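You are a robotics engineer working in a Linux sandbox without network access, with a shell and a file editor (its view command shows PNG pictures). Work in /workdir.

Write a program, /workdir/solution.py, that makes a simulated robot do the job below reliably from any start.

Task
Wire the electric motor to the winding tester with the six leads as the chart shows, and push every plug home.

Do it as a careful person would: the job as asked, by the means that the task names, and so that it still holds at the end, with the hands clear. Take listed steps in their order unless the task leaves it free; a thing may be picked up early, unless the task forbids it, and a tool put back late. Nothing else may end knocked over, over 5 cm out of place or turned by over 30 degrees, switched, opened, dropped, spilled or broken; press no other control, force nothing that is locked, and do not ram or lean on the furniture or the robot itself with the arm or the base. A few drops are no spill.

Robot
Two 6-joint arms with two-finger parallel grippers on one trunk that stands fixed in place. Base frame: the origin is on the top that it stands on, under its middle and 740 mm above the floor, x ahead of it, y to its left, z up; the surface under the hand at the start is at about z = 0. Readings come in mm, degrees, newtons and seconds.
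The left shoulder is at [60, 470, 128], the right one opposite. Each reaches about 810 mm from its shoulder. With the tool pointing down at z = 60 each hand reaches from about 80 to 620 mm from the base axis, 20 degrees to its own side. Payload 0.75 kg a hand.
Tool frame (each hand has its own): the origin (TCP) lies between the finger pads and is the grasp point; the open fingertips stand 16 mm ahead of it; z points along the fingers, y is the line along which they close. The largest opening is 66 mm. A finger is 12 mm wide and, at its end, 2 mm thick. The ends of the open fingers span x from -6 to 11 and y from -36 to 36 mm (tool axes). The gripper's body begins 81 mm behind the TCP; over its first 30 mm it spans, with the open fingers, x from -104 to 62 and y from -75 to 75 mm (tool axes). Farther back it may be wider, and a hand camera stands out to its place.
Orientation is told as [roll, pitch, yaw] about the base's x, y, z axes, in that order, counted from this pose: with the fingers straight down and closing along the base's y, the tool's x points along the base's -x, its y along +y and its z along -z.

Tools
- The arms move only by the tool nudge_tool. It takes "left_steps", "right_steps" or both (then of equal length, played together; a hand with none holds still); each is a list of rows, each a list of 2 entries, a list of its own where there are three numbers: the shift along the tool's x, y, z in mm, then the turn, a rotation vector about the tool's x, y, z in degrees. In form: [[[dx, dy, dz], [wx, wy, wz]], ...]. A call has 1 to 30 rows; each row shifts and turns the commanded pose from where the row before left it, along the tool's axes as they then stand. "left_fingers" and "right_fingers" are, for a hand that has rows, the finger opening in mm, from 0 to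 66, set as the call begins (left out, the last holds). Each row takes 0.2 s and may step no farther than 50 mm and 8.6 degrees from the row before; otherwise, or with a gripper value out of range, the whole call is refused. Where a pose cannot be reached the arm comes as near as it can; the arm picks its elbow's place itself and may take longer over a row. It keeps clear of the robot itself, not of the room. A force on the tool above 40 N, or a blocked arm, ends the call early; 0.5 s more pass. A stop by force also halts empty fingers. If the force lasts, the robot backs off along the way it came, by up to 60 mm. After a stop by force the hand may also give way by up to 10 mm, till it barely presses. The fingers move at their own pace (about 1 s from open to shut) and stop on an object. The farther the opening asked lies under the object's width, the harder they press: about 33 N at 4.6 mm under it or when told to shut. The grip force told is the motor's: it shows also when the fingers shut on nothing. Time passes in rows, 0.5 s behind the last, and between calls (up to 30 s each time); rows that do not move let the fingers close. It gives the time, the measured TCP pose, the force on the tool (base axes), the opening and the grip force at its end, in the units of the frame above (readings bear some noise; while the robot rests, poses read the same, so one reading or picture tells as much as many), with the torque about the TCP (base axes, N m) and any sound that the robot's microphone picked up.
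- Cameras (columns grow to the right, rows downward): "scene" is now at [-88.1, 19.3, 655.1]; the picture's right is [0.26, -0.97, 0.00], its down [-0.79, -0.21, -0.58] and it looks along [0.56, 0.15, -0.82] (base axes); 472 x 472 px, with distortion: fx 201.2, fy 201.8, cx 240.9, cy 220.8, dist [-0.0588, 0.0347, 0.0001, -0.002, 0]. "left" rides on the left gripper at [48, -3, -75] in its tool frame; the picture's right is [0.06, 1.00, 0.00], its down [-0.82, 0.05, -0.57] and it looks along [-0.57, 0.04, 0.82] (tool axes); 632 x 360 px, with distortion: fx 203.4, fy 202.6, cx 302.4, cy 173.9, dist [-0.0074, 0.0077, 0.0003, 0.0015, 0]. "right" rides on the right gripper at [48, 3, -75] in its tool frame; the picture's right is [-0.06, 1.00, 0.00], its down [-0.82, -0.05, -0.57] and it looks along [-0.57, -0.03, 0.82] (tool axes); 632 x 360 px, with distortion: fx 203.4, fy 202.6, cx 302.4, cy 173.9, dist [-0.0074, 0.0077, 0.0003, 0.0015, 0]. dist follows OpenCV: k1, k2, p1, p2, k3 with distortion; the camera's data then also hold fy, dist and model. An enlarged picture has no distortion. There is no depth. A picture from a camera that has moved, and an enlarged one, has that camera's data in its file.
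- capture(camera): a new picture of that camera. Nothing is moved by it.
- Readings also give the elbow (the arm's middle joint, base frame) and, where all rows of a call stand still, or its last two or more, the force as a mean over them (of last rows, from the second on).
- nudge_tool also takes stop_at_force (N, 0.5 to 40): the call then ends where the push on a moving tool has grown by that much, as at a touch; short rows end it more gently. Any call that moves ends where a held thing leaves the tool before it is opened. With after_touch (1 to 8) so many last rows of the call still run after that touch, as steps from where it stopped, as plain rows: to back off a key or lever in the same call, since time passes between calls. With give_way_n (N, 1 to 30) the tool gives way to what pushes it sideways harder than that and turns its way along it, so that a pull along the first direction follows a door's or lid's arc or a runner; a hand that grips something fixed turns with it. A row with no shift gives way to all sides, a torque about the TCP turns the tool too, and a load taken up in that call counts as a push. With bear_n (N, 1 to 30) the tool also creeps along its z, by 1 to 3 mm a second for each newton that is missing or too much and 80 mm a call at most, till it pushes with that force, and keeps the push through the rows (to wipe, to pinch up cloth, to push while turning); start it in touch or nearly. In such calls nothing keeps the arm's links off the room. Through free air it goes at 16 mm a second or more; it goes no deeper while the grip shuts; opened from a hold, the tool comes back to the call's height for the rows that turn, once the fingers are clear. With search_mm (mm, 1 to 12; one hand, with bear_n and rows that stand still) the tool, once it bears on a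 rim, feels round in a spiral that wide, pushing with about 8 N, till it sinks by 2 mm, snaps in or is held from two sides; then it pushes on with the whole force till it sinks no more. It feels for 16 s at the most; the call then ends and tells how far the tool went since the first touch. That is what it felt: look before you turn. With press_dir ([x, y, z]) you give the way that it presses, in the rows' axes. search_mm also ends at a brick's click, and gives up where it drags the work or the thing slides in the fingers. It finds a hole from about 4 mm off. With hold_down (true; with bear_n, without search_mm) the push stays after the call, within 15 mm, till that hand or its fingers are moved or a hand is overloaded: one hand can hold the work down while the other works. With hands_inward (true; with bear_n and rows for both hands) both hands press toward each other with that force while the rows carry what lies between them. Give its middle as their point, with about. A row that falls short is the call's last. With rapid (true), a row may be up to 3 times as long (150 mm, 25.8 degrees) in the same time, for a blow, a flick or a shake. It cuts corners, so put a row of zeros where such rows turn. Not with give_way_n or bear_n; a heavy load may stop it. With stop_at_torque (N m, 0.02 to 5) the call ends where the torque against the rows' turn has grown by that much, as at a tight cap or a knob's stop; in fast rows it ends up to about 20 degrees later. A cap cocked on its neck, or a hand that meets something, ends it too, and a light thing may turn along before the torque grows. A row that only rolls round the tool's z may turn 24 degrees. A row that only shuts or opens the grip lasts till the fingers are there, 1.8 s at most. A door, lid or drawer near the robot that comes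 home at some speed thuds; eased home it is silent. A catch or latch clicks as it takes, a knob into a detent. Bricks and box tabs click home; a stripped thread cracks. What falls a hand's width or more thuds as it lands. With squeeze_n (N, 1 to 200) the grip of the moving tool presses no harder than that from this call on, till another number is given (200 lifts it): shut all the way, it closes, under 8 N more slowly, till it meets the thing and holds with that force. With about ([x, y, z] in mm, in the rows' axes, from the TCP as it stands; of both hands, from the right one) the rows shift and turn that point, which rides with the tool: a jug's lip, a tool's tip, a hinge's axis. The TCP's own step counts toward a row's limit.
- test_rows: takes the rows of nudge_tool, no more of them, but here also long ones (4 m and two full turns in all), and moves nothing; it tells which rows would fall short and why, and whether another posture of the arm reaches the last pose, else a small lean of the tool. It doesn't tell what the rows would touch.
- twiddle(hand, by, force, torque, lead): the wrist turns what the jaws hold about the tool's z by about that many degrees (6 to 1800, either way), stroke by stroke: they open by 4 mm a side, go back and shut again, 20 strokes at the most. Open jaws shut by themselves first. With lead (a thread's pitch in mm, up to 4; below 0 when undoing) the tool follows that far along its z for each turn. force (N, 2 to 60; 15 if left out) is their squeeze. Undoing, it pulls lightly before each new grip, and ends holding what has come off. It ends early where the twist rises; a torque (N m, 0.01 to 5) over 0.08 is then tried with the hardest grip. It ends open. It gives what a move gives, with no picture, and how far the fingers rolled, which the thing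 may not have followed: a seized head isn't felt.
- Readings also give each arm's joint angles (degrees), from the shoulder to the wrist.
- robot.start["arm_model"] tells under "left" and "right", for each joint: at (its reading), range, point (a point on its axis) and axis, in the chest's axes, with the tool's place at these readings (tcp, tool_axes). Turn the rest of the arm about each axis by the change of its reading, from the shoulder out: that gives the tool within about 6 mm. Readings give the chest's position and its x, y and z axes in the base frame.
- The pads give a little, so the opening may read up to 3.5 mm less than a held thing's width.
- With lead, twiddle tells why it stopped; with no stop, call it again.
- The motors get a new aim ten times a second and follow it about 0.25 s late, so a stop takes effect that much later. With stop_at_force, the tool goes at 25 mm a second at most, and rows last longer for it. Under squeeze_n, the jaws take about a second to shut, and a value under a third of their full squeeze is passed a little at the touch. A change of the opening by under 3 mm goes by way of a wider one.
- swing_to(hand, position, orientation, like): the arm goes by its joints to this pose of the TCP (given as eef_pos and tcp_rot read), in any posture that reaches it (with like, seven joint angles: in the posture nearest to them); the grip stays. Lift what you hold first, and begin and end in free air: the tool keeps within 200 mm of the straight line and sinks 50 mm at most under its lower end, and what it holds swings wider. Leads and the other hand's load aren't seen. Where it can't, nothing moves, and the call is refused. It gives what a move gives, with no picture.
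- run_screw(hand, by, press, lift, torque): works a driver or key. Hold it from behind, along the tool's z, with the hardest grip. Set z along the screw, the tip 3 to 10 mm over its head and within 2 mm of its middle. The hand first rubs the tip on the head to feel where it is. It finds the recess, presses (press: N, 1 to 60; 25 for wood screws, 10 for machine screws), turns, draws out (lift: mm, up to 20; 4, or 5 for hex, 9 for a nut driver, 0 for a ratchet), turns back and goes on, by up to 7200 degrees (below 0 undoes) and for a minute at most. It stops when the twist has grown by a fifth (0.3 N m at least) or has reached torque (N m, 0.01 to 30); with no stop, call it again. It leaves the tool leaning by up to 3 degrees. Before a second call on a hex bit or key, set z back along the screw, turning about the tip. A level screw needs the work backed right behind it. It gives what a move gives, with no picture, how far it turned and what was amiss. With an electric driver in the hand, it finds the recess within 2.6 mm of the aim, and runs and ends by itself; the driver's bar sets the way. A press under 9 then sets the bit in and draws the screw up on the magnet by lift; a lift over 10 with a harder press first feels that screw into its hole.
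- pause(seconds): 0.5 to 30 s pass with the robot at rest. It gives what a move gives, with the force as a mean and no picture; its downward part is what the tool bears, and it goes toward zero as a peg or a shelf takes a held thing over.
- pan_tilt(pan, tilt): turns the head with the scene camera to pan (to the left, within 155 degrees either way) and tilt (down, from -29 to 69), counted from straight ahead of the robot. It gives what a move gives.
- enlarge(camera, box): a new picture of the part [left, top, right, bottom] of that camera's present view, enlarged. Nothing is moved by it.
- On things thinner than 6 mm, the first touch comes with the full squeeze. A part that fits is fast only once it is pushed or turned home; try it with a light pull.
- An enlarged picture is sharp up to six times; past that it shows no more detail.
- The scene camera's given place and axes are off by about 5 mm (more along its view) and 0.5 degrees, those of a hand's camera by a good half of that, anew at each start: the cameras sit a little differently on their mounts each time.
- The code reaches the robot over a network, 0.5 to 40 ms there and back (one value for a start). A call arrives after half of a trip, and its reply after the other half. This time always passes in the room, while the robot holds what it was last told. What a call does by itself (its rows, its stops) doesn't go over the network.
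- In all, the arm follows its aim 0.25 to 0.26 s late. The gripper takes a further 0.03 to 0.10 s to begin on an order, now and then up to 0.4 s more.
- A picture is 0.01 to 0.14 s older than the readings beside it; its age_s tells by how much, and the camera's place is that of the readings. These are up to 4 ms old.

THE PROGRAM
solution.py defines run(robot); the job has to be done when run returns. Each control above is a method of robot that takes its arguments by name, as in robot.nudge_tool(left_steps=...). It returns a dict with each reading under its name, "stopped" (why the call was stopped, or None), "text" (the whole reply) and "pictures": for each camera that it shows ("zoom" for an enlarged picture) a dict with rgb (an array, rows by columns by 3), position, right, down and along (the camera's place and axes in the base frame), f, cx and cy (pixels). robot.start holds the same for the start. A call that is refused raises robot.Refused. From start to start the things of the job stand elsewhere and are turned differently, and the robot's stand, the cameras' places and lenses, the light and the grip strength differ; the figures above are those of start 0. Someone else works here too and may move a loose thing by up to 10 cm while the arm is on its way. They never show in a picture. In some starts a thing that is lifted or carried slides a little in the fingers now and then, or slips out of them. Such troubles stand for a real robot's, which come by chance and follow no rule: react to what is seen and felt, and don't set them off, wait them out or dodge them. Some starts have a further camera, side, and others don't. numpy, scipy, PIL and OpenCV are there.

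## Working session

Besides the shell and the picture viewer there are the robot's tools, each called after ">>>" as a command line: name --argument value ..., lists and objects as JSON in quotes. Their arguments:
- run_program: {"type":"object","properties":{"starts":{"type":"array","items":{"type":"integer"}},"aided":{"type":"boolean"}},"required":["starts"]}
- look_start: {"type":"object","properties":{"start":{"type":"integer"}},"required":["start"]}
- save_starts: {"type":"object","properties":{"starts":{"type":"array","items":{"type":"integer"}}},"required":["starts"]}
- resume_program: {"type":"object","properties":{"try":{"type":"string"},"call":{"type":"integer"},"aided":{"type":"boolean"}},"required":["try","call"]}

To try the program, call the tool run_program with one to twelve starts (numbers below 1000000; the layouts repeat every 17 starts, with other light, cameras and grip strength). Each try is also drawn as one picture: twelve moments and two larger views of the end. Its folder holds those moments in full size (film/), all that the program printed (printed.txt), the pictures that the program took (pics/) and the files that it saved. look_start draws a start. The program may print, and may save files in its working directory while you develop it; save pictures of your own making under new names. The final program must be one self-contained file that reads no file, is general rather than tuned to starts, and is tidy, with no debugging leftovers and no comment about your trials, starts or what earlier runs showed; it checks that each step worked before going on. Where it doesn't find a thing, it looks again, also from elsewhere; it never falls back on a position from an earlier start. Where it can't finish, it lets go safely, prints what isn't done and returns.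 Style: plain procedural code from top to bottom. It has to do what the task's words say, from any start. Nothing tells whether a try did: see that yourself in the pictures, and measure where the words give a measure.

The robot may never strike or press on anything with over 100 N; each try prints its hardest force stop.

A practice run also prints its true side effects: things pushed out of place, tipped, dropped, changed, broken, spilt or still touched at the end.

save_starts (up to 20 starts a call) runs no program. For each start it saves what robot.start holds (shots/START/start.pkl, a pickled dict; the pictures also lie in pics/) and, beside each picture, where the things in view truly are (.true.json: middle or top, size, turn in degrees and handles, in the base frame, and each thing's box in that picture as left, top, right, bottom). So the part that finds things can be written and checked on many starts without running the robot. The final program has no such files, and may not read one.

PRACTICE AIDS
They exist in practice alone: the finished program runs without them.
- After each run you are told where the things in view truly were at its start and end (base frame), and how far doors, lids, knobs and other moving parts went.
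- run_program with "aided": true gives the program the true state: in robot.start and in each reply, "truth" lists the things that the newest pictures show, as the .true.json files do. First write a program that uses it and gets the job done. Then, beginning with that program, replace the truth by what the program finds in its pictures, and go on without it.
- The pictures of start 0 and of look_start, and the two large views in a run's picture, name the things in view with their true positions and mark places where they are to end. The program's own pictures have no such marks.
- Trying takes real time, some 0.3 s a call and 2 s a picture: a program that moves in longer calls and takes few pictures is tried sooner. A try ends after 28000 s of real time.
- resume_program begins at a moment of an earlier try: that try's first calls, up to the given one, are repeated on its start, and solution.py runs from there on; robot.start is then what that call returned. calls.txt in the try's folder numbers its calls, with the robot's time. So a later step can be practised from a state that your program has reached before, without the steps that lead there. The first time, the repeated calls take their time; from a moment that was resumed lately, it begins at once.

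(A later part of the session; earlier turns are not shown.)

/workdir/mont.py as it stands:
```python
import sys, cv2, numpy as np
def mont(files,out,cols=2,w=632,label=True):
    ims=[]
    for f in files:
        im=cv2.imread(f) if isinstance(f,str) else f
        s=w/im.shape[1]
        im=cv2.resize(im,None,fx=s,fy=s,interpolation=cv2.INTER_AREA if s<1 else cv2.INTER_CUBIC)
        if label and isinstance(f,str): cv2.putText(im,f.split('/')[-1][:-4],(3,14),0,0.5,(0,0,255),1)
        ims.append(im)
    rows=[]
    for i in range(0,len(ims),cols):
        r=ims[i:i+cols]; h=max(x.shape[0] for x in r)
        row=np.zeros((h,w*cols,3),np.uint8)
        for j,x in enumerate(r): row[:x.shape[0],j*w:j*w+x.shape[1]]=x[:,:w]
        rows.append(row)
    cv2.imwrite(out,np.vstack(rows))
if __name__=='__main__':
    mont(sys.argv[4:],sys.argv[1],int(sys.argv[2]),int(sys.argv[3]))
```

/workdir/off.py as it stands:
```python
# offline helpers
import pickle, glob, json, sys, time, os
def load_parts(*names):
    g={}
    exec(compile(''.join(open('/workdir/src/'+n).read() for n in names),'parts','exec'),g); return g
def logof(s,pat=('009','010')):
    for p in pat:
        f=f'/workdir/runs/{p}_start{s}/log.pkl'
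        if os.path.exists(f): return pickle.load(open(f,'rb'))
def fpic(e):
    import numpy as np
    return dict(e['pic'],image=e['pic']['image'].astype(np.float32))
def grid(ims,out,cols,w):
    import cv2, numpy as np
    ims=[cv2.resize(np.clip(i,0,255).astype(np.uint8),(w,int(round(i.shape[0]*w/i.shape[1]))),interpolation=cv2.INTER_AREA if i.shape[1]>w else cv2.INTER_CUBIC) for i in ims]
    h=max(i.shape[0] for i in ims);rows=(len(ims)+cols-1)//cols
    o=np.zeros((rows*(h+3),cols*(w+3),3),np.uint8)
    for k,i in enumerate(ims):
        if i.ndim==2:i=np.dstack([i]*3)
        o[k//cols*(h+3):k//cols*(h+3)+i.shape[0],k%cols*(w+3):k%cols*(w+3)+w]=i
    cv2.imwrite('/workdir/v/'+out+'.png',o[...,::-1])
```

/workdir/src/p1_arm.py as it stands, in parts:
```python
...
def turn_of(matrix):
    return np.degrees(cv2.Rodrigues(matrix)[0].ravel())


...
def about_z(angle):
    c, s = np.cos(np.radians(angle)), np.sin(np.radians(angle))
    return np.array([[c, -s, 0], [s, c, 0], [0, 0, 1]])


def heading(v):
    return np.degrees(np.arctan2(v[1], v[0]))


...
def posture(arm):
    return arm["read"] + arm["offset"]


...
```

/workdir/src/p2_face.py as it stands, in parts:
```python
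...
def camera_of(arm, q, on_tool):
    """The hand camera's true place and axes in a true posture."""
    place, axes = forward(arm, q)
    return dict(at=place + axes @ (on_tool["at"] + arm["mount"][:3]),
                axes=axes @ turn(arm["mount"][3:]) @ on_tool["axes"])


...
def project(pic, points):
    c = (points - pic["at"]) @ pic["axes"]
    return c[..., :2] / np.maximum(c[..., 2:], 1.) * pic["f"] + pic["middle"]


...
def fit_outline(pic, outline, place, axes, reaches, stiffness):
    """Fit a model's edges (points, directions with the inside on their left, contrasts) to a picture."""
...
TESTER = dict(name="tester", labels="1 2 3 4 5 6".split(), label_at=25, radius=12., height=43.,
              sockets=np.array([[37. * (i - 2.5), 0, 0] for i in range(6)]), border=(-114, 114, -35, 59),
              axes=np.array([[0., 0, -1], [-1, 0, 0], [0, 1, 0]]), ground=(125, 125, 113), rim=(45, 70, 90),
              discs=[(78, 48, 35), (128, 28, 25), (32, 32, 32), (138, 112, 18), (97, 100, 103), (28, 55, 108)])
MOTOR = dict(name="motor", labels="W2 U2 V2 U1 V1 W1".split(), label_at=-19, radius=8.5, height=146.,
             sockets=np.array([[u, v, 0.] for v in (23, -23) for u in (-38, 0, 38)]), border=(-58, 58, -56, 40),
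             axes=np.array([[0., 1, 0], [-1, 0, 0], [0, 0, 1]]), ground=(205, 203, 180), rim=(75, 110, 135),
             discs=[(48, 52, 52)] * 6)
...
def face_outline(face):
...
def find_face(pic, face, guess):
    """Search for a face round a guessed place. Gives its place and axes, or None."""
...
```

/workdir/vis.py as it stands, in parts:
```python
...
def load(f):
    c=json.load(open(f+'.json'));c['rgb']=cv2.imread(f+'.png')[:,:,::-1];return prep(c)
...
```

View /workdir/v/a.png

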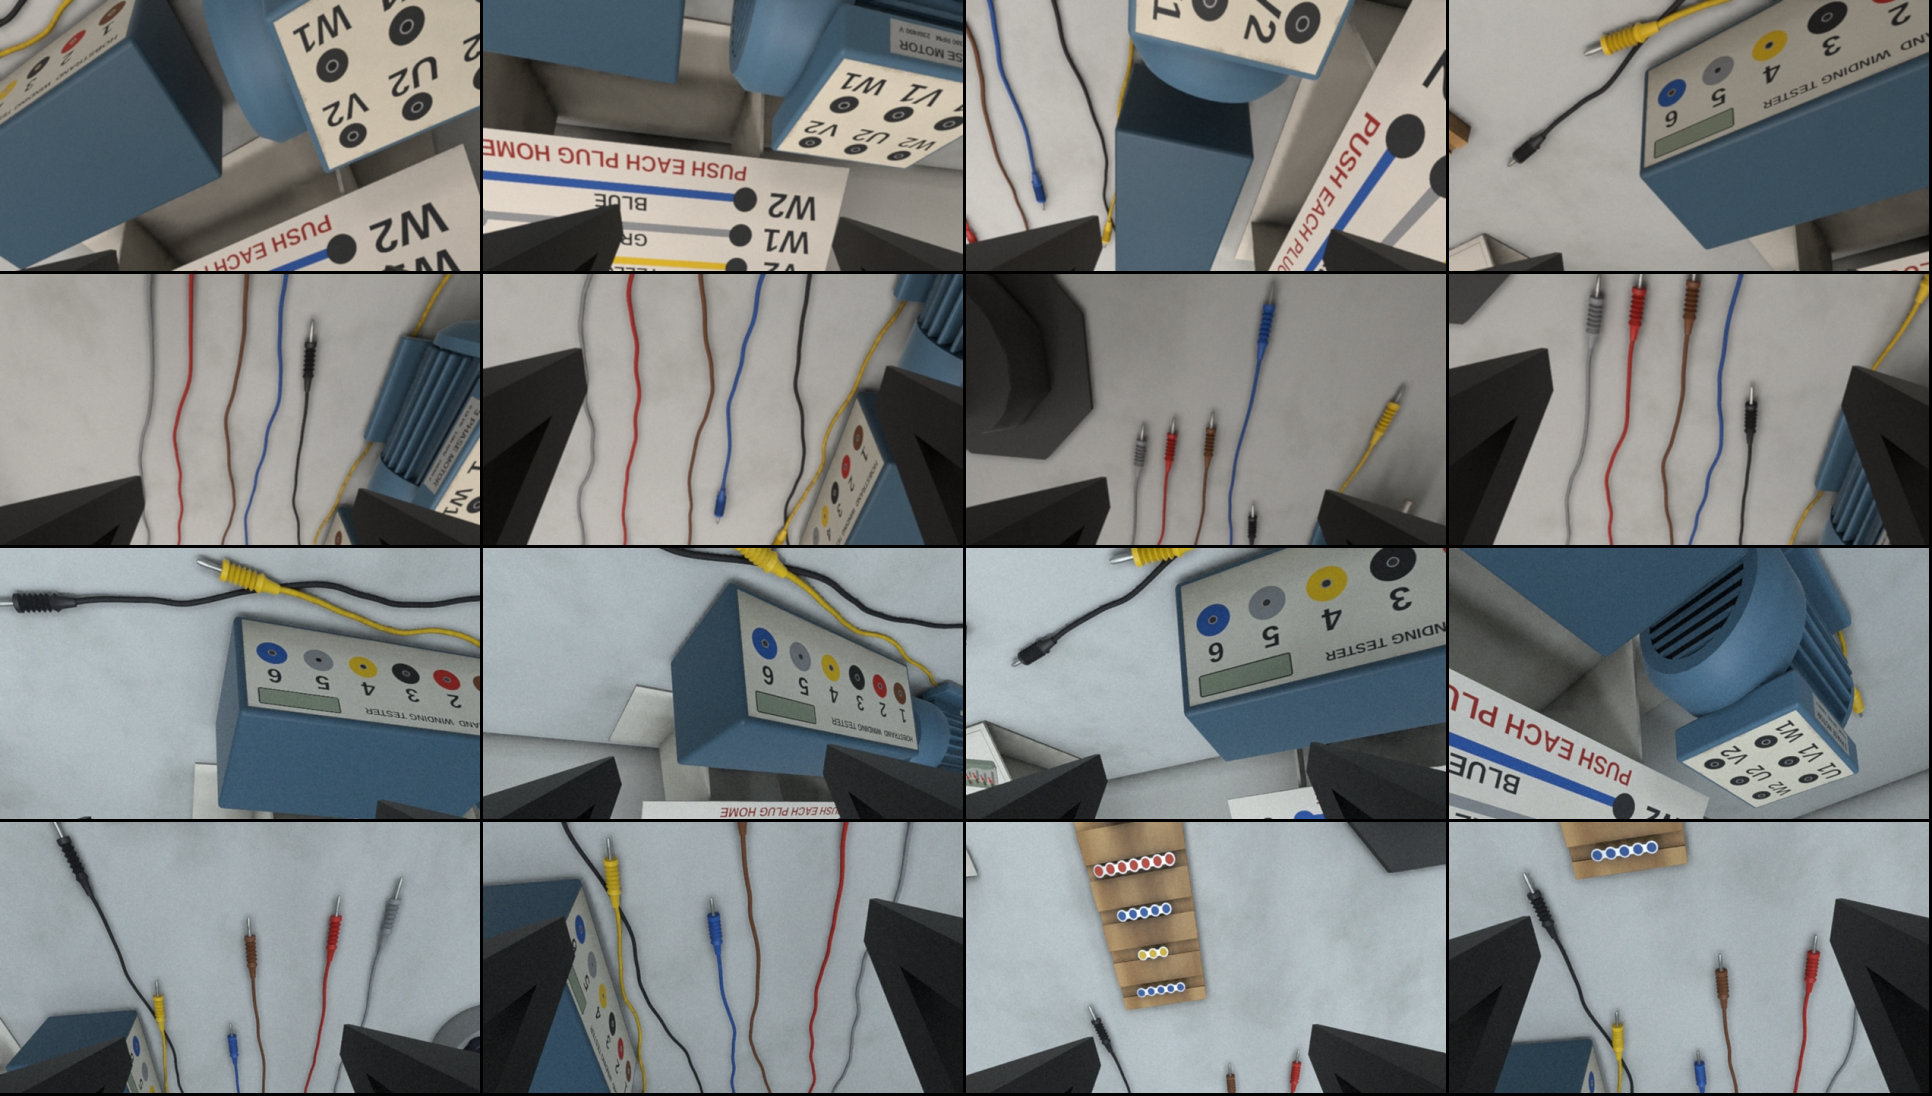

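```bash
cd /workdir && python -c "
import json,glob
for s in range(17):
    seen={}
    for f in glob.glob(f'shots/{s}/pics/*.true.json'):
        d=json.load(open(f))
        if s==0 and not seen: print(str(d)[:700])
        for t in (d if isinstance(d,list) else d['things']):
            seen[t['name']]=t
    print(s,[(k,{a:b for a,b in v.items() if a not in('name','box')}) for k,v in seen.items() if 'plug' not in k and ('motor' in k or 'tester' in k or 'chart' in k)])
" | cut -c1-900
"
```

```text
{'time_s': 0.0, 'things': [{'name': 'grey lead', 'centre': [173.0, 109.0, 2.0], 'corners': [[138.0, -141.0, 6.0], [138.0, -141.0, 6.0], [209.0, 358.0, 6.0], [209.0, 358.0, 6.0]], 'top_z': 6.0, 'box': [174, 240, 308, 295]}, {'name': 'grey plug', 'centre': [213.0, 387.0, 6.0], 'size': [12.0, 12.0, 62.0], 'yaw': 171.0, 'tilt': 90, 'foot_top_z': [0.0, 12.0], 'box': [161, 234, 175, 241]}, {'name': 'grey plug', 'centre': [134.0, -169.0, 6.0], 'size': [12.0, 12.0, 62.0], 'yaw': 170.0, 'tilt': 90, 'foot_top_z': [0.0, 12.0], 'box': [307, 293, 327, 302]}, {'name': 'red lead', 'centre': [219.0, 118.0, 2.0], 'corners': [[193.0, -133.0, 6.0], [193.0, -133.0, 6.0], [245.0, 368.0, 6.0], [245.0, 368.0, 6.0]
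0 []
1 []
2 []
3 []
4 []
5 []
6 []
7 []
8 []
9 []
10 []
11 []
12 [('electric motor', {'centre': [494.0, 153.0, 73.0], 'size': [210.0, 124.0, 146.0], 'yaw': -88.0, 'tilt': 0, 'foot_top_z': [0.0, 146.0]})]
13 []
14 []
15 []
16 []bash: unexpected EOF while looking for matching `"'
```

```bash
cd /workdir && cat > t6.py <<'EOF'
from off import *
globals().update(load_parts('p1_arm.py','p2_face.py'))
np.set_printoptions(precision=1,suppress=True,linewidth=200)
res={}
for s in range(17):
    out=[]
    for e in logof(s):
        if e['tag']=='pic' and e['name'] in('motor','tester'):
            t=time.time()
            r=find_face(fpic(e),MOTOR if e['name']=='motor' else TESTER,e['args'][0])
            out.append(r)
    res[s]=out
    print(s,' | '.join('-' if r is None else '%d %d %d y%d'%(*r[0],heading(r[1][:,0])+90) for r in out),round(time.time()-t,2),flush=True)
pickle.dump(res,open('faces.pkl','wb'))
EOF
python t6.py
```

```text
0 - | 508 231 137 y-3 | - | - | 417 18 46 y1 | 417 16 45 y0 | - | 509 271 155 y0 0.73
1 498 156 147 y1 | 499 162 136 y1 | 502 163 152 y1 | 432 -94 40 y-3 | 420 -95 20 y-7 | 453 -111 30 y-11 | 432 -114 17 y-9 | 499 164 140 y-1 0.69
2 - | 502 218 169 y-1 | - | 462 16 61 y-3 | 436 13 43 y-4 | 439 14 42 y-4 | 435 17 46 y-4 | 483 259 141 y-1 0.72
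3 510 139 150 y-1 | 504 133 142 y-1 | 518 144 150 y0 | 441 -111 47 y-3 | 431 -93 39 y-5 | 439 -108 41 y-5 | 436 -101 29 y-4 | 505 144 152 y-2 0.72
4 482 166 144 y4 | 484 160 153 y3 | 477 165 140 y4 | 437 -90 47 y-2 | 427 -84 47 y-2 | 422 -84 47 y-1 | 423 -82 41 y-1 | 479 166 150 y3 0.81
5 519 162 143 y-11 | 519 168 144 y-10 | 515 158 143 y-11 | 423 -78 40 y-5 | 427 -73 46 y-2 | 419 -69 46 y-2 | 424 -73 48 y-2 | 518 171 148 y-8 0.88
6 445 166 143 y1 | - | 445 165 149 y1 | - | 375 -64 51 y-3 | 374 -66 52 y-2 | - | 448 171 154 y-2 0.87
7 497 144 148 y2 | 496 149 140 y3 | 501 146 151 y2 | 436 -106 42 y-7 | 453 -79 60 y-7 | 430 -79 56 y-5 | 446 -74 52 y-5 | 505 162 161 y1 0.83
8 515 165 142 y-7 | 521 167 148 y-7 | 510 162 141 y-8 | 458 -93 41 y1 | 438 -97 45 y4 | 441 -102 44 y3 | 438 -96 41 y4 | 505 158 149 y-4 0.92
9 495 199 145 y4 | 499 189 152 y3 | 494 161 139 y4 | 440 -43 46 y2 | 430 -20 48 y2 | 426 -27 52 y1 | 428 -30 38 y2 | 494 212 165 y2 0.75
10 512 163 146 y-1 | 513 170 138 y-1 | 514 165 149 y0 | 445 -89 39 y5 | 449 -89 43 y2 | 451 -91 42 y2 | 449 -89 43 y2 | 515 166 148 y-4 1.05
11 504 172 145 y1 | 499 150 162 y-1 | 497 171 132 y2 | 451 -106 58 y0 | 419 -84 45 y1 | 425 -95 48 y0 | 423 -91 39 y0 | 481 168 156 y1 1.1
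12 506 146 146 y-1 | 501 140 148 y-1 | 508 147 143 y0 | 451 -105 45 y-9 | 468 -108 49 y-7 | 456 -95 43 y-5 | 464 -98 57 y-6 | 511 143 136 y0 1.09
13 510 220 142 y0 | 514 228 139 y1 | - | 437 -18 36 y-8 | 439 -25 39 y-9 | 442 -26 39 y-9 | 442 -27 39 y-9 | 515 220 144 y0 0.89
14 512 168 147 y-4 | 511 160 156 y-5 | 506 168 141 y-4 | 462 -96 53 y0 | 442 -88 43 y2 | 449 -96 44 y1 | 441 -92 37 y2 | 503 165 150 y-2 0.83
15 - | 441 199 158 y2 | - | 403 -57 54 y-3 | 386 -65 47 y-2 | 384 -64 42 y-2 | 386 -57 50 y-2 | 427 191 141 y4 1.08
16 - | - | 399 159 152 y3 | - | - | - | - | - 0.98
```

```bash
cd /workdir && python -c "
from off import *
ims=[]
for s in (16,6):
    ims+=[e['pic']['image'] for e in logof(s) if e['tag']=='pic' and e['name']!='fingers']
grid(ims,'a',6,320)
"
```

```text
(no output)
```

View /workdir/v/a.png

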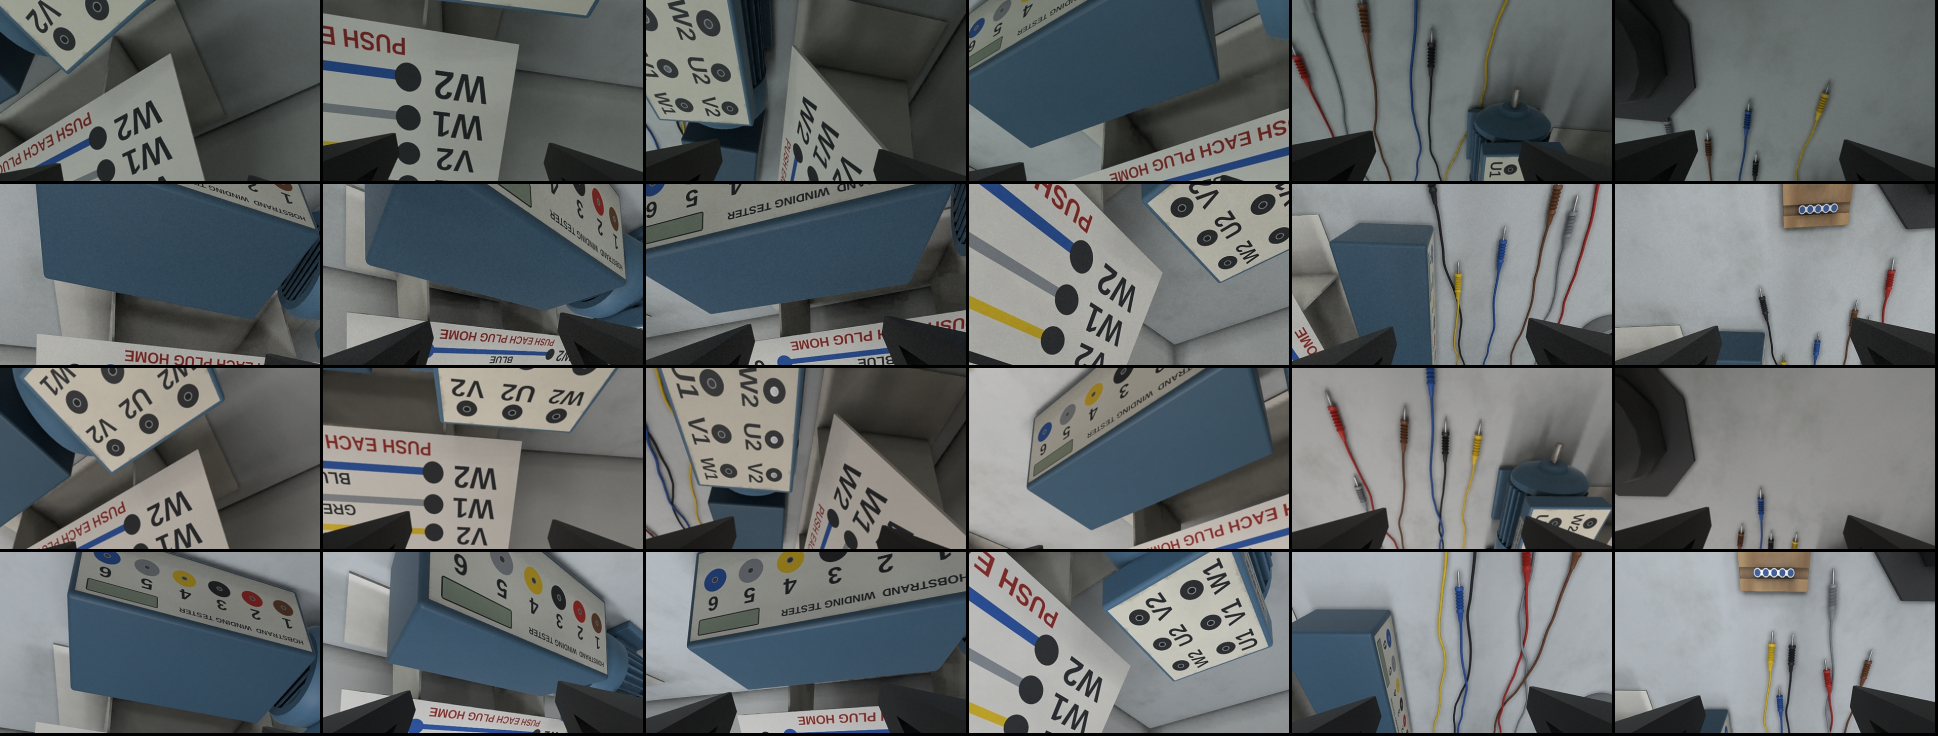

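```bash
cd /workdir
cat > src/p3_calib.py <<'EOF'


# ---------------------------------------------------------------- calibration

def face_marks(face, place, axes):
    left, right, bottom, top = face["border"]
    corners = [(u, v, 0) for u in (left, right) for v in (bottom, top)]
    return place + np.vstack([face["sockets"], corners]) @ axes.T


def sighting(arm, pic, face, place, axes):
    """What a picture of a face tells: the pixels of its marks in one posture."""
    return dict(arm=arm, face=face, read=arm["read"].copy(), f=pic["f"], middle=pic["middle"],
                pixels=project(pic, face_marks(face, place, axes)))


def sighting_miss(seen, wobble=0.):
    arm, face = seen["arm"], seen["face"]
    view = dict(seen, **camera_of(arm, seen["read"] + arm["offset"] + wobble, arm["lens"]))
    return (project(view, face_marks(face, face["place"], face["turned"])) - seen["pixels"]).ravel()


def calibrate(arms, sightings):
    """Fit the joints' offsets, the cameras' mounts and the faces' places to all sightings."""
    faces = [face for face in (MOTOR, TESTER) if "place" in face]
    weights = []
    for seen in sightings:
        slopes = np.array([sighting_miss(seen, w) - sighting_miss(seen)
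                           for w in np.diag([0.05, 0.07, 0.07, 0.15, 0.15, 0.15])])
        weights.append(np.linalg.inv(np.linalg.cholesky(slopes.T @ slopes + 0.2**2 * np.eye(slopes.shape[1]))))

    def misses(x):
        found = []
        for arm, part in zip(arms, x[:12 * len(arms)].reshape(-1, 12)):
            arm["offset"], arm["mount"] = part[:6].copy(), part[6:].copy()
            found.append(part / [2, 0.7, 0.7, 4, 3, 3, 3.5, 3.5, 3.5, 0.3, 0.3, 0.3])
        for face, (u, v, yaw) in zip(faces, x[12 * len(arms):].reshape(-1, 3)):
            face["place"], face["turned"] = np.array([u, v, face["height"]]), about_z(yaw) @ face["axes"]
        return np.concatenate(found + [w @ sighting_miss(seen) for w, seen in zip(weights, sightings)])

    start = np.concatenate([np.r_[arm["offset"], arm["mount"]] for arm in arms]
                           + [np.r_[face["place"][:2], face_yaw(face)] for face in faces])
    return np.std(misses(least_squares(misses, start, max_nfev=15).x))


def face_yaw(face):
    return heading(face["turned"][:, 0]) + 90
EOF
sed -i 's/^import numpy as np$/import numpy as np\nfrom scipy.optimize import least_squares/' src/p1_arm.py
cat > t7.py <<'EOF'
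from off import *
globals().update(load_parts('p1_arm.py','p2_face.py','p3_calib.py'))
np.set_printoptions(precision=1,suppress=True,linewidth=200)
res=pickle.load(open('faces.pkl','rb'));CAL={}
for s in range(16):
    arms={};S=[];it=iter(res[s])
    for f in(MOTOR,TESTER): f.pop('place',None)
    for e in logof(s):
        if e['tag']=='pic' and e['name'] in('motor','tester'):
            a=arms.setdefault(e['hand'],dict(e['arm']));a['read']=e['arm']['read']
            r=next(it);face=MOTOR if e['name']=='motor' else TESTER
            if r is None: continue
            face['place'],face['turned']=r
            S.append(sighting(a,e['pic'],face,*r))
    t=time.time()
    r=calibrate(list(arms.values()),S)
    print(s,len(S),'%.2f'%r,MOTOR['place'][:2],'%.1f'%face_yaw(MOTOR),TESTER['place'][:2],'%.1f'%face_yaw(TESTER),*[np.r_[a['offset'],a['mount'][:3]] for a in arms.values()],'%.1f'%(time.time()-t))
    CAL[s]=dict(arms=arms,motor=(MOTOR['place'],MOTOR['turned']),tester=(TESTER['place'],TESTER['turned']))
pickle.dump(CAL,open('cal.pkl','wb'))
EOF
python t7.py
```

```text
0 4 0.69 [546.8 254.7] -3.5 [435.5   7.3] -2.9 [ 3.9  0.3  0.6  3.2 -3.6  1.1  2.1  3.5  2.8] [-1.7  1.6 -0.9 -0.  -1.   2.6  3.8 -7.5 -1.5] 0.1
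1 8 0.44 [507.3 165.1] 0.1 [446.5 -89.1] -5.2 [-1.   0.3 -0.2  2.5  0.3  1.3 -2.7  1.7  1.9] [ 2.7  0.3  0.  -6.1 -1.5 -0.5  3.2  3.4 -2.4] 0.1
2 6 1.93 [509.5 225.4] -0.9 [452.8  -1.4] -4.2 [  1.   -2.3   0.6  -5.9   0.5   0.1 -21.    7.1  26. ] [-2.8 -1.5  1.  -0.6 -0.4 -3.2  1.5 -0.7  3.1] 0.1
3 8 0.39 [514.  139.9] 0.6 [ 449.1 -109.1] -1.2 [-0.1  0.3 -0.5  0.3  1.4 -2.2 -7.5  0.1  5.1] [ 1.1  0.1 -0.1 -3.1  1.1 -4.3 -1.2 -1.8  6.3] 0.1
4 8 0.23 [477.8 156.9] 4.6 [425.4 -97.8] -1.7 [ 0.5 -0.  -0.2 -2.4 -0.4 -0.6  2.4  2.1  0.8] [-0.9 -0.4  0.6  0.6  1.3 -2.  -2.5  2.  -1.4] 0.1
5 8 1.19 [518.5 169.8] -7.6 [416.3 -71.2] -2.3 [ 0.1 -0.6 -0.4  0.3  0.2 -4.   9.3  1.2  1.6] [-0.4  0.4 -0.7  1.  -0.1 -1.1  6.9 -0.3 -2.2] 0.2
6 5 0.33 [450.4 168.3] -0.6 [376.5 -72.1] -0.4 [-1.5 -0.   0.   2.4 -1.3  1.6  4.6 -1.9 -3. ] [-0.1 -0.2  0.5 -0.2  0.2 -3.4 -0.6  1.   4.7] 0.1
7 8 0.27 [498.3 147.7] 2.0 [ 438.2 -106.2] -7.8 [-1.   0.1 -0.   1.8  0.4  0.2 -0.2 -0.   1. ] [-1.3 -0.4  0.1  2.4  3.2 -2.2  1.2 -1.8  2.8] 0.2
8 8 1.12 [519.1 163.5] -5.9 [449.3 -95.2] 3.0 [-0.2 -0.6 -0.2 -0.3 -0.9 -2.1  8.5  1.7  3. ] [-0.   0.4 -0.6 -0.6 -0.3  1.6 -3.1  0.5  6.9] 0.2
9 8 2.12 [508. 184.] 2.7 [435.4 -51.2] 1.2 [ 3.   1.7 -2.  -1.9 -1.2  4.2 10.1 -9.7 -6.8] [-1.5  0.5 -0.5 -1.   2.  -1.8  6.  -3.3 -5.2] 0.2
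10 8 1.41 [520.9 179.2] -2.7 [452.4 -74.8] 4.6 [-0.6 -0.7 -0.   2.4  0.4  2.3  8.7  0.2  5.7] [ 0.6  1.  -1.3 -0.7 -0.8 -1.8  3.5  2.1  4.8] 0.2
11 8 0.36 [487.4 163. ] 0.4 [431.  -98.3] 0.1 [ 2.  -0.1 -0.1 -5.3  1.5  2.   1.1  0.5 -2. ] [ 0.8  0.1  0.3 -2.2  0.8  1.3  0.1 -2.1  5.4] 0.2
12 8 0.43 [505.  150.7] 2.6 [453.8 -97.8] -5.2 [ 1.4 -0.1 -0.7 -1.7  1.2 -3.2 -0.   0.8  2.5] [-1.  -0.8  0.5  3.3 -0.9 -2.3  2.5 -1.6 -0. ] 0.1
13 7 1.33 [522.6 225.9] 0.6 [442.5 -17.1] -8.9 [-1.3 -0.9  0.5  2.5 -0.7 -0.5  5.9  2.5  7. ] [ 0.4  1.  -1.3 -0.7 -0.5 -0.4  2.3  0.9 -1.2] 0.2
14 8 0.31 [503.7 165.7] -2.8 [451.3 -91.7] 2.8 [ 0.8 -0.1  0.  -2.4  0.3 -1.7  1.8  2.1 -0.8] [ 0.4 -0.3  0.2 -1.5  0.6 -0.   0.6  4.4  5.5] 0.1
15 6 1.28 [431.7 214.7] 5.2 [383.4 -44.6] -1.6 [-0.8 -2.   1.5 -0.5  3.4 -2.8  2.4  1.  12.7] [ 0.7  0.8 -1.   1.1 -1.8  0.1  0.  -4.7  7.6] 0.1
```

```bash
cd /workdir && cat > t8.py <<'EOF'
from off import *
globals().update(load_parts('p1_arm.py','p2_face.py','p3_calib.py'))
np.set_printoptions(precision=2,suppress=True,linewidth=200)
res=pickle.load(open('faces.pkl','rb'));ims=[]
for s in (5,9,10):
    it=iter(res[s])
    for e in logof(s):
        if e['tag']=='pic' and e['name'] in('motor','tester'):
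            r=next(it);face=MOTOR if e['name']=='motor' else TESTER
            pic=fpic(e);im=e['pic']['image'].copy()
            if r is not None:
                p,A,ag=fit_outline(pic,face_outline(face),*r,(1.2,),(0.01,0.05))
                for (u,v),g in zip(project(pic,p+face_outline(face)[0]@A.T),ag): cv2.circle(im,(int(u*8),int(v*8)),10,(0,255,0) if g else (255,0,255),-1,cv2.LINE_AA,3)
                print(s,e['hand'],e['name'],'%.2f'%ag.mean(),turn_of(A@face['axes'].T))
            ims.append(im)
grid(ims,'a',4,480)
EOF
python t8.py
```

```text
5 left motor 1.00 [  1.6    0.6  -11.49]
5 left motor 0.96 [  3.06   1.92 -10.74]
5 left motor 0.98 [  0.36  -0.18 -11.39]
5 left tester 1.00 [ 1.95 -1.56 -6.02]
5 right tester 1.00 [-0.15 -1.03 -2.88]
5 right tester 0.96 [-0.19 -0.59 -2.1 ]
5 right tester 0.98 [ 0.1  -1.03 -2.38]
5 right motor 1.00 [-0.15  0.8  -8.25]
9 left motor 0.91 [1.45 1.52 4.71]
9 left motor 0.99 [-0.3  -0.13  3.46]
9 left motor 0.57 [2.67 2.21 4.58]
9 left tester 0.96 [ 0.24 -1.26  2.86]
9 right tester 1.00 [ 2.68 -0.31  2.03]
9 right tester 1.00 [ 2.48 -0.02  1.97]
9 right tester 0.82 [2.1  0.77 2.36]
9 right motor 1.00 [2.84 0.83 2.46]
10 left motor 1.00 [-2.89  3.43 -1.2 ]
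10 left motor 0.96 [-3.41  3.21 -1.41]
10 left motor 0.96 [-1.92  3.44 -0.97]
10 left tester 1.00 [-2.27  2.61  5.86]
10 right tester 0.98 [0.44 0.79 2.48]
10 right tester 0.98 [0.7  1.16 2.29]
10 right tester 0.98 [0.66 0.46 2.45]
10 right motor 1.00 [ 0.44  3.24 -4.48]
```

View /workdir/v/a.png

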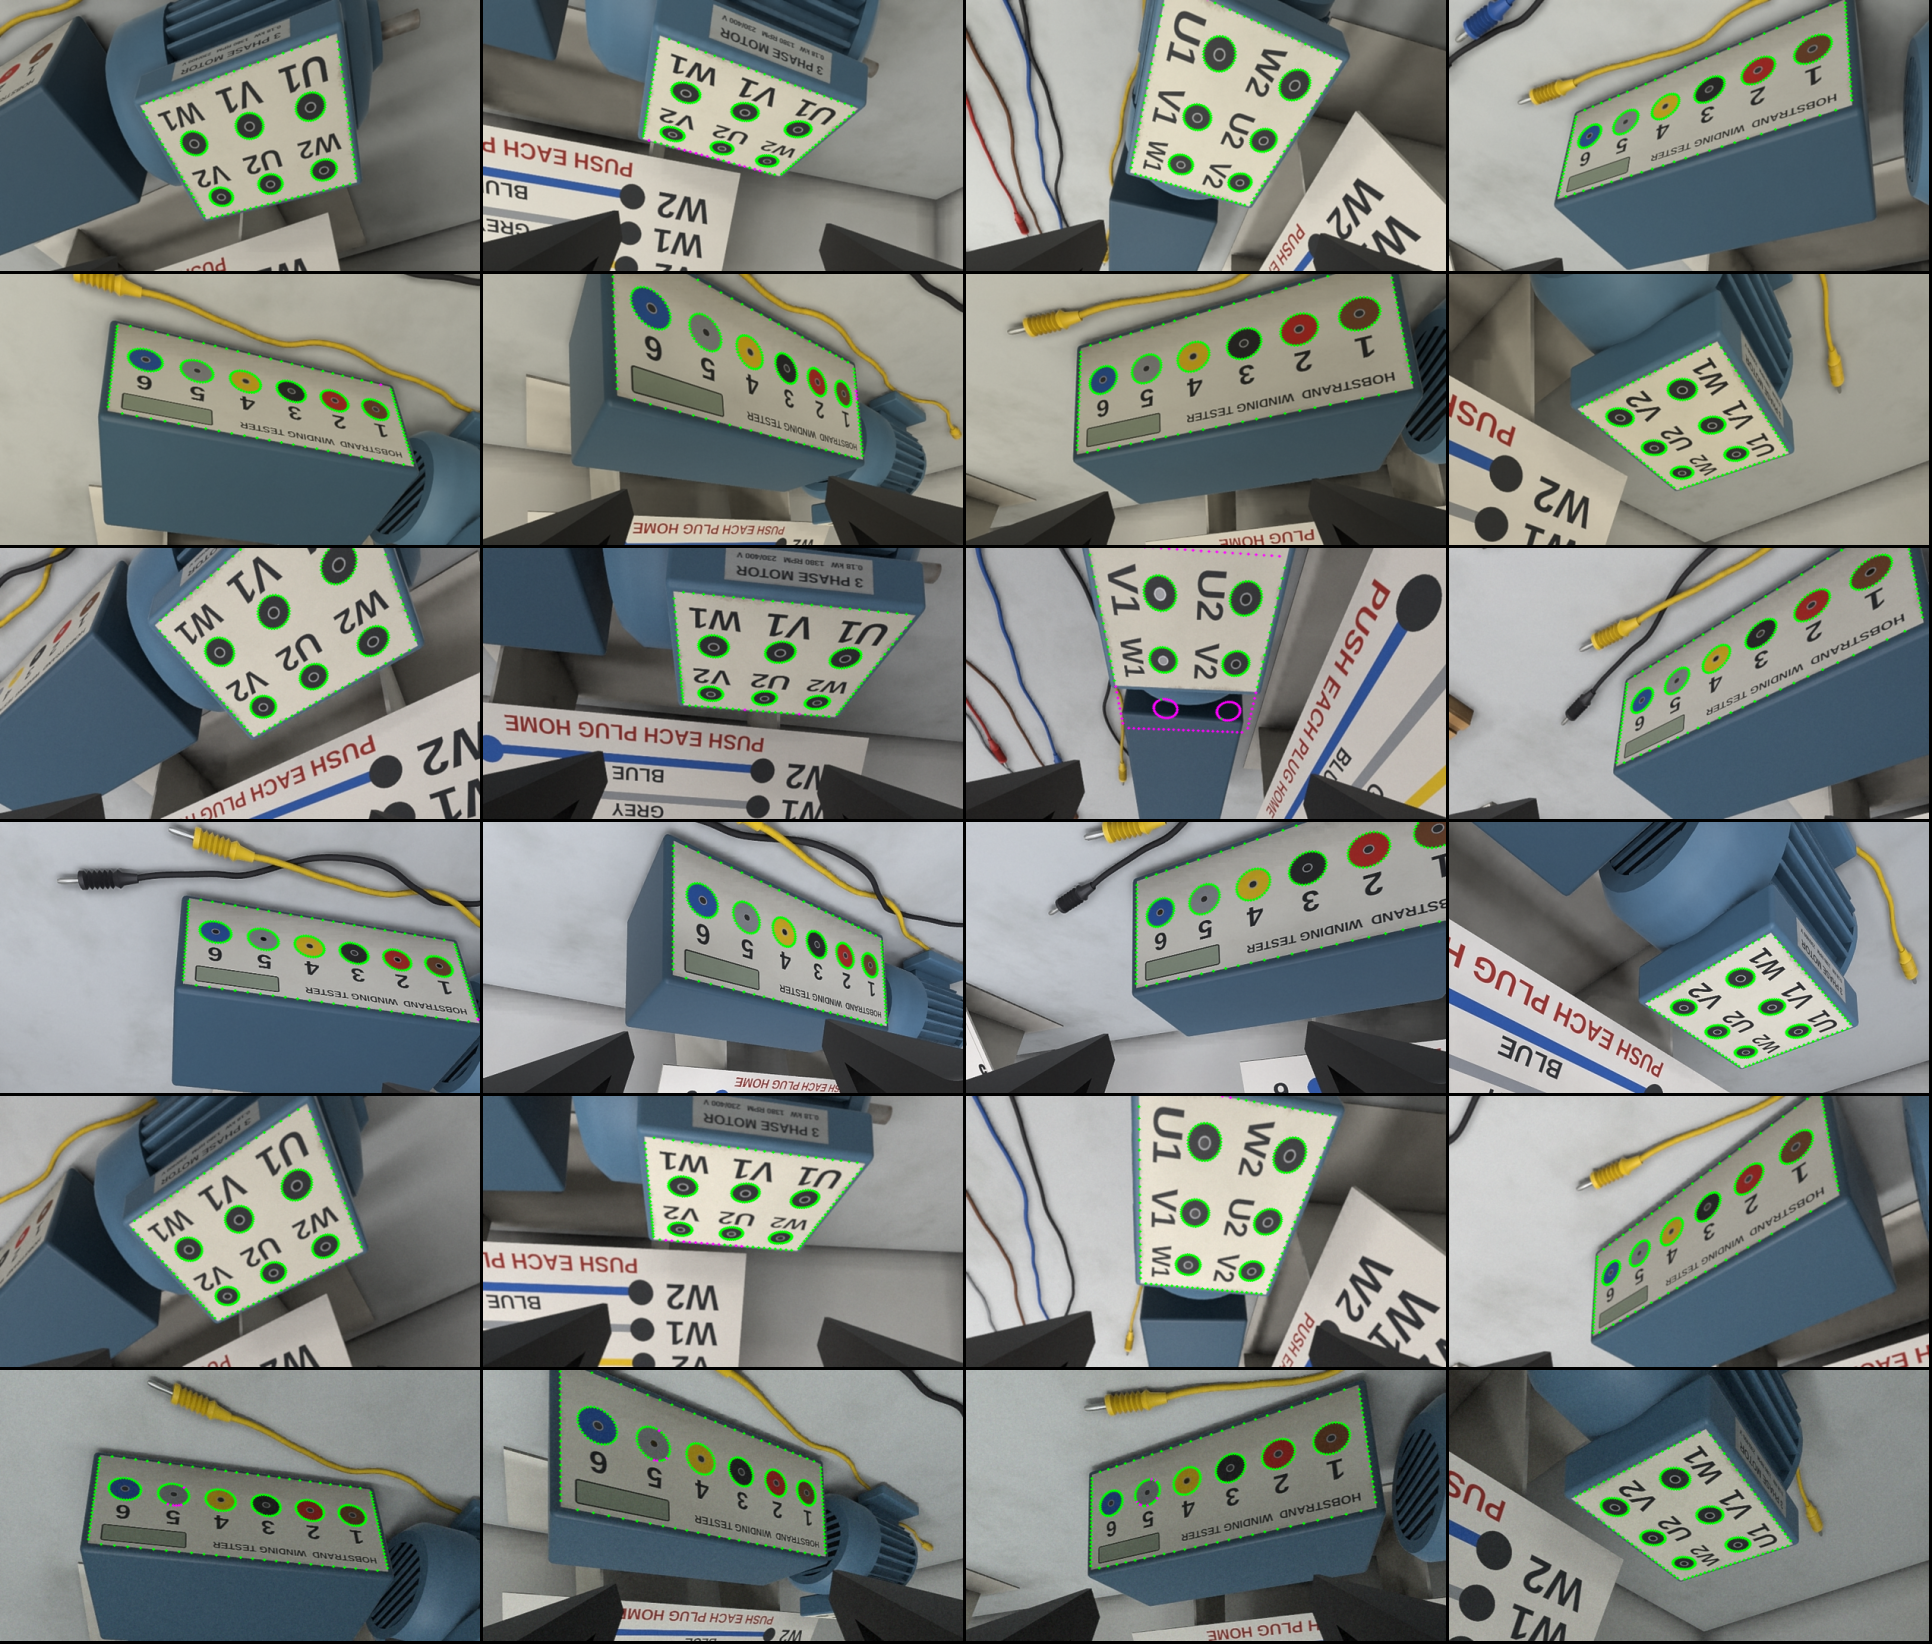

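```bash
cd /workdir && python -c "
from off import *
ims=[]
for s in (0,2,5,8,10,13,15,9):
    P=[e['pic']['image'] for e in logof(s) if e['tag']=='pic']
    ims+=[P[4][:,250:], P[11][:,250:]]
grid(ims,'a',6,320)
"
```

```text
(no output)
```

View /workdir/v/a.png

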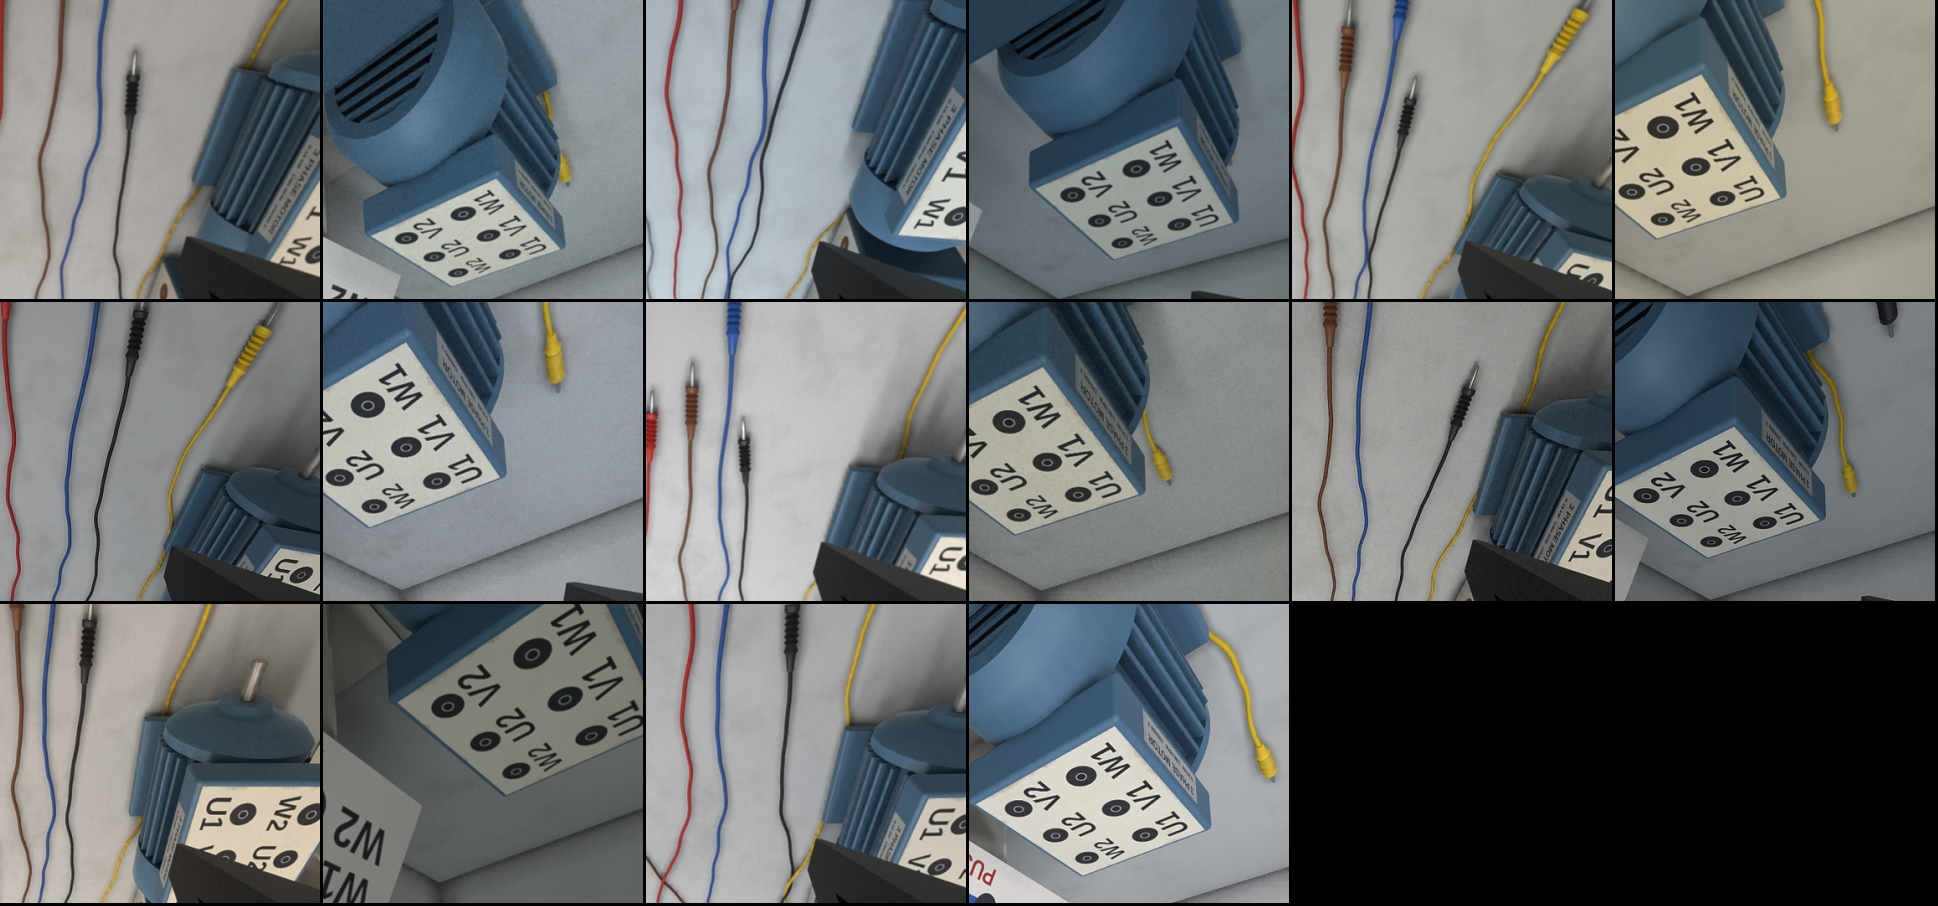

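```bash
cd /workdir && python -c "
from off import *
P=[e['pic']['image'] for e in logof(2) if e['tag']=='pic']
grid([P[i] for i in (2,3,4,6,7,9,10,12,13)],'a',3,560)
"
```

```text
(no output)
```

View /workdir/v/a.png

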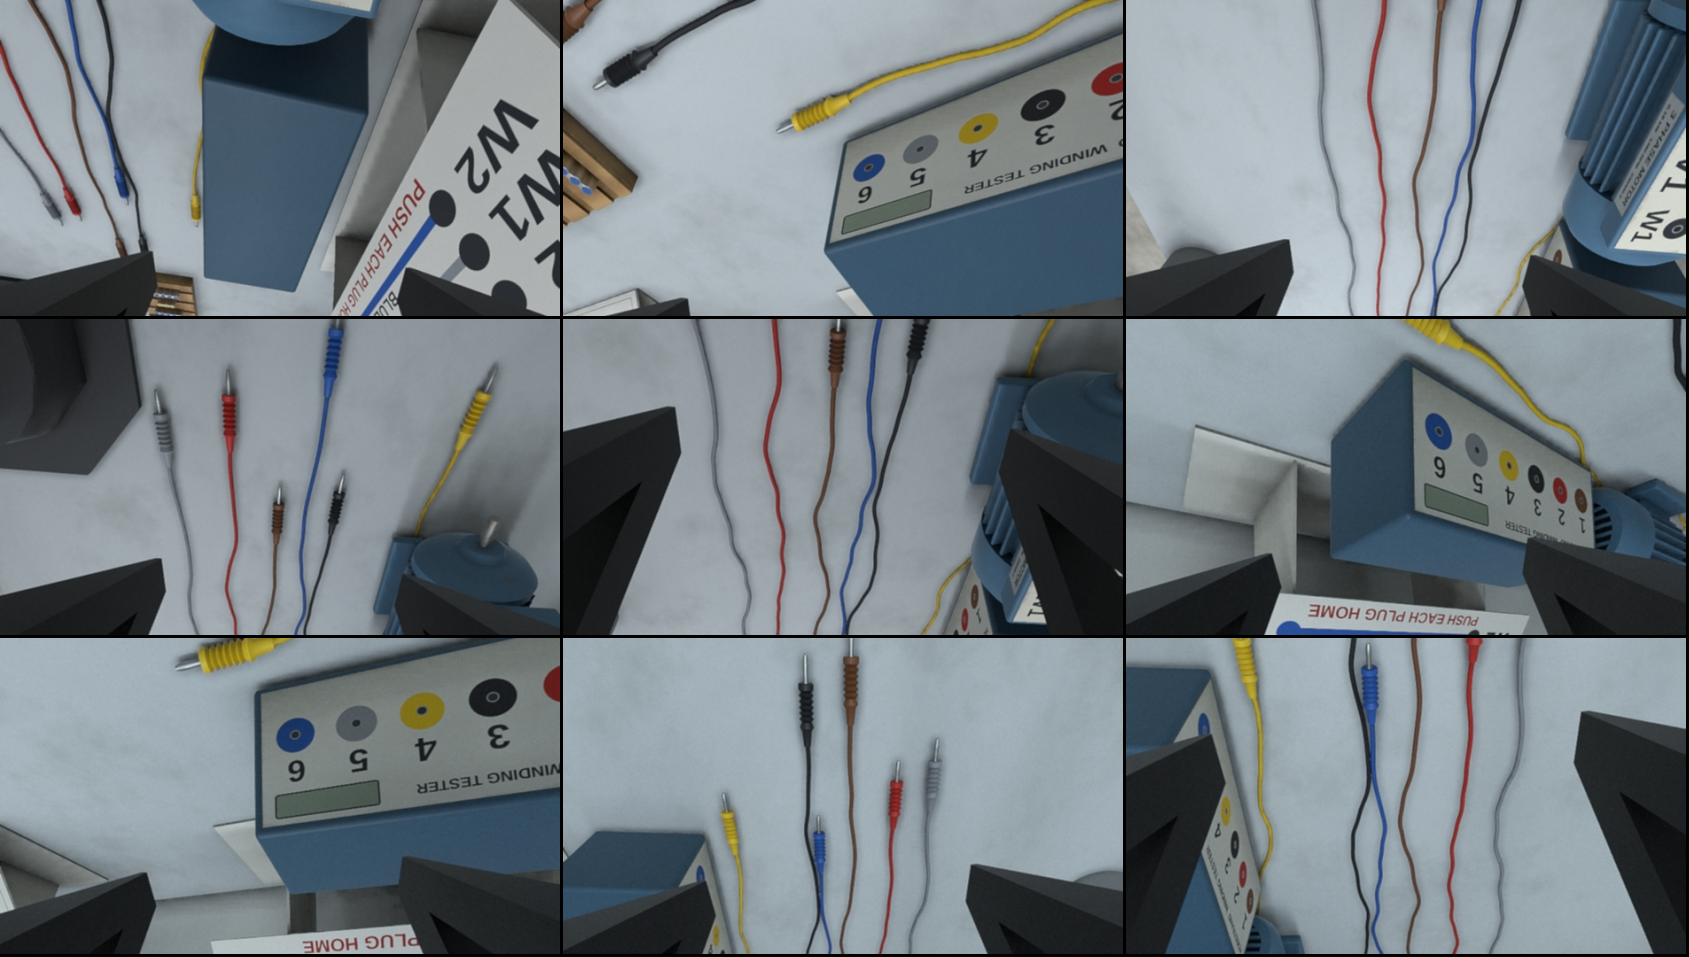

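```bash
cd /workdir
ls runs/00[2-7]_start1/pics | head -90 | tr '\n' ' '; ls runs/006_start1/film
```

```text
runs/002_start1/pics: 000_left.json 000_left.png 000_right.json 000_right.png 000_scene.json 000_scene.png  runs/003_start1/pics: 000_left.json 000_left.png 000_right.json 000_right.png 000_scene.json 000_scene.png 002_right.json 002_right.png 003_zoom.json 003_zoom.png 004_zoom.json 004_zoom.png 006_zoom.json 006_zoom.png 007_zoom.json 007_zoom.png  runs/004_start1/pics: 000_left.json 000_left.png 000_right.json 000_right.png 000_scene.json 000_scene.png  runs/005_start1/pics: 000_left.json 000_left.png 000_right.json 000_right.png 000_scene.json 000_scene.png 003_scene.json 003_scene.png 004_zoom.json 004_zoom.png 005_zoom.json 005_zoom.png 007_zoom.json 007_zoom.png 008_zoom.json 008_zoom.png 010_zoom.json 010_zoom.png 011_zoom.json 011_zoom.png 013_zoom.json 013_zoom.png 014_zoom.json 014_zoom.png 018_zoom.json 018_zoom.png 020_zoom.json 020_zoom.png 021_zoom.json 021_zoom.png  runs/006_start1/pics: 000_left.json 000_left.png 000_right.json 000_right.png 000_scene.json 000_scene.png 049_zoom.json 049_zoom.png 051_zoom.json 051_zoom.png 052_zoom.json 052_zoom.png 054_zoom.json 054_zoom.png 057_zoom.json 057_zoom.png 058_zoom.json 058_zoom.png 059_zoom.json 059_zoom.png  runs/007_start1/pics: 000_left.json 00_0s.png
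01_6s.png
02_12s.png
03_12s.png
04_17s.png
05_23s.png
06_29s.png
07_34s.png
08_40s.png
09_40s.png
10_45s.png
11_45s.png
```

```bash
cd /workdir && python mont.py v/a.png 3 560 runs/005_start1/pics/0{04,05,07,08,10,11}_zoom.png runs/006_start1/film/{07_34s,08_40s,10_45s}.png
```

```text
(no output)
```

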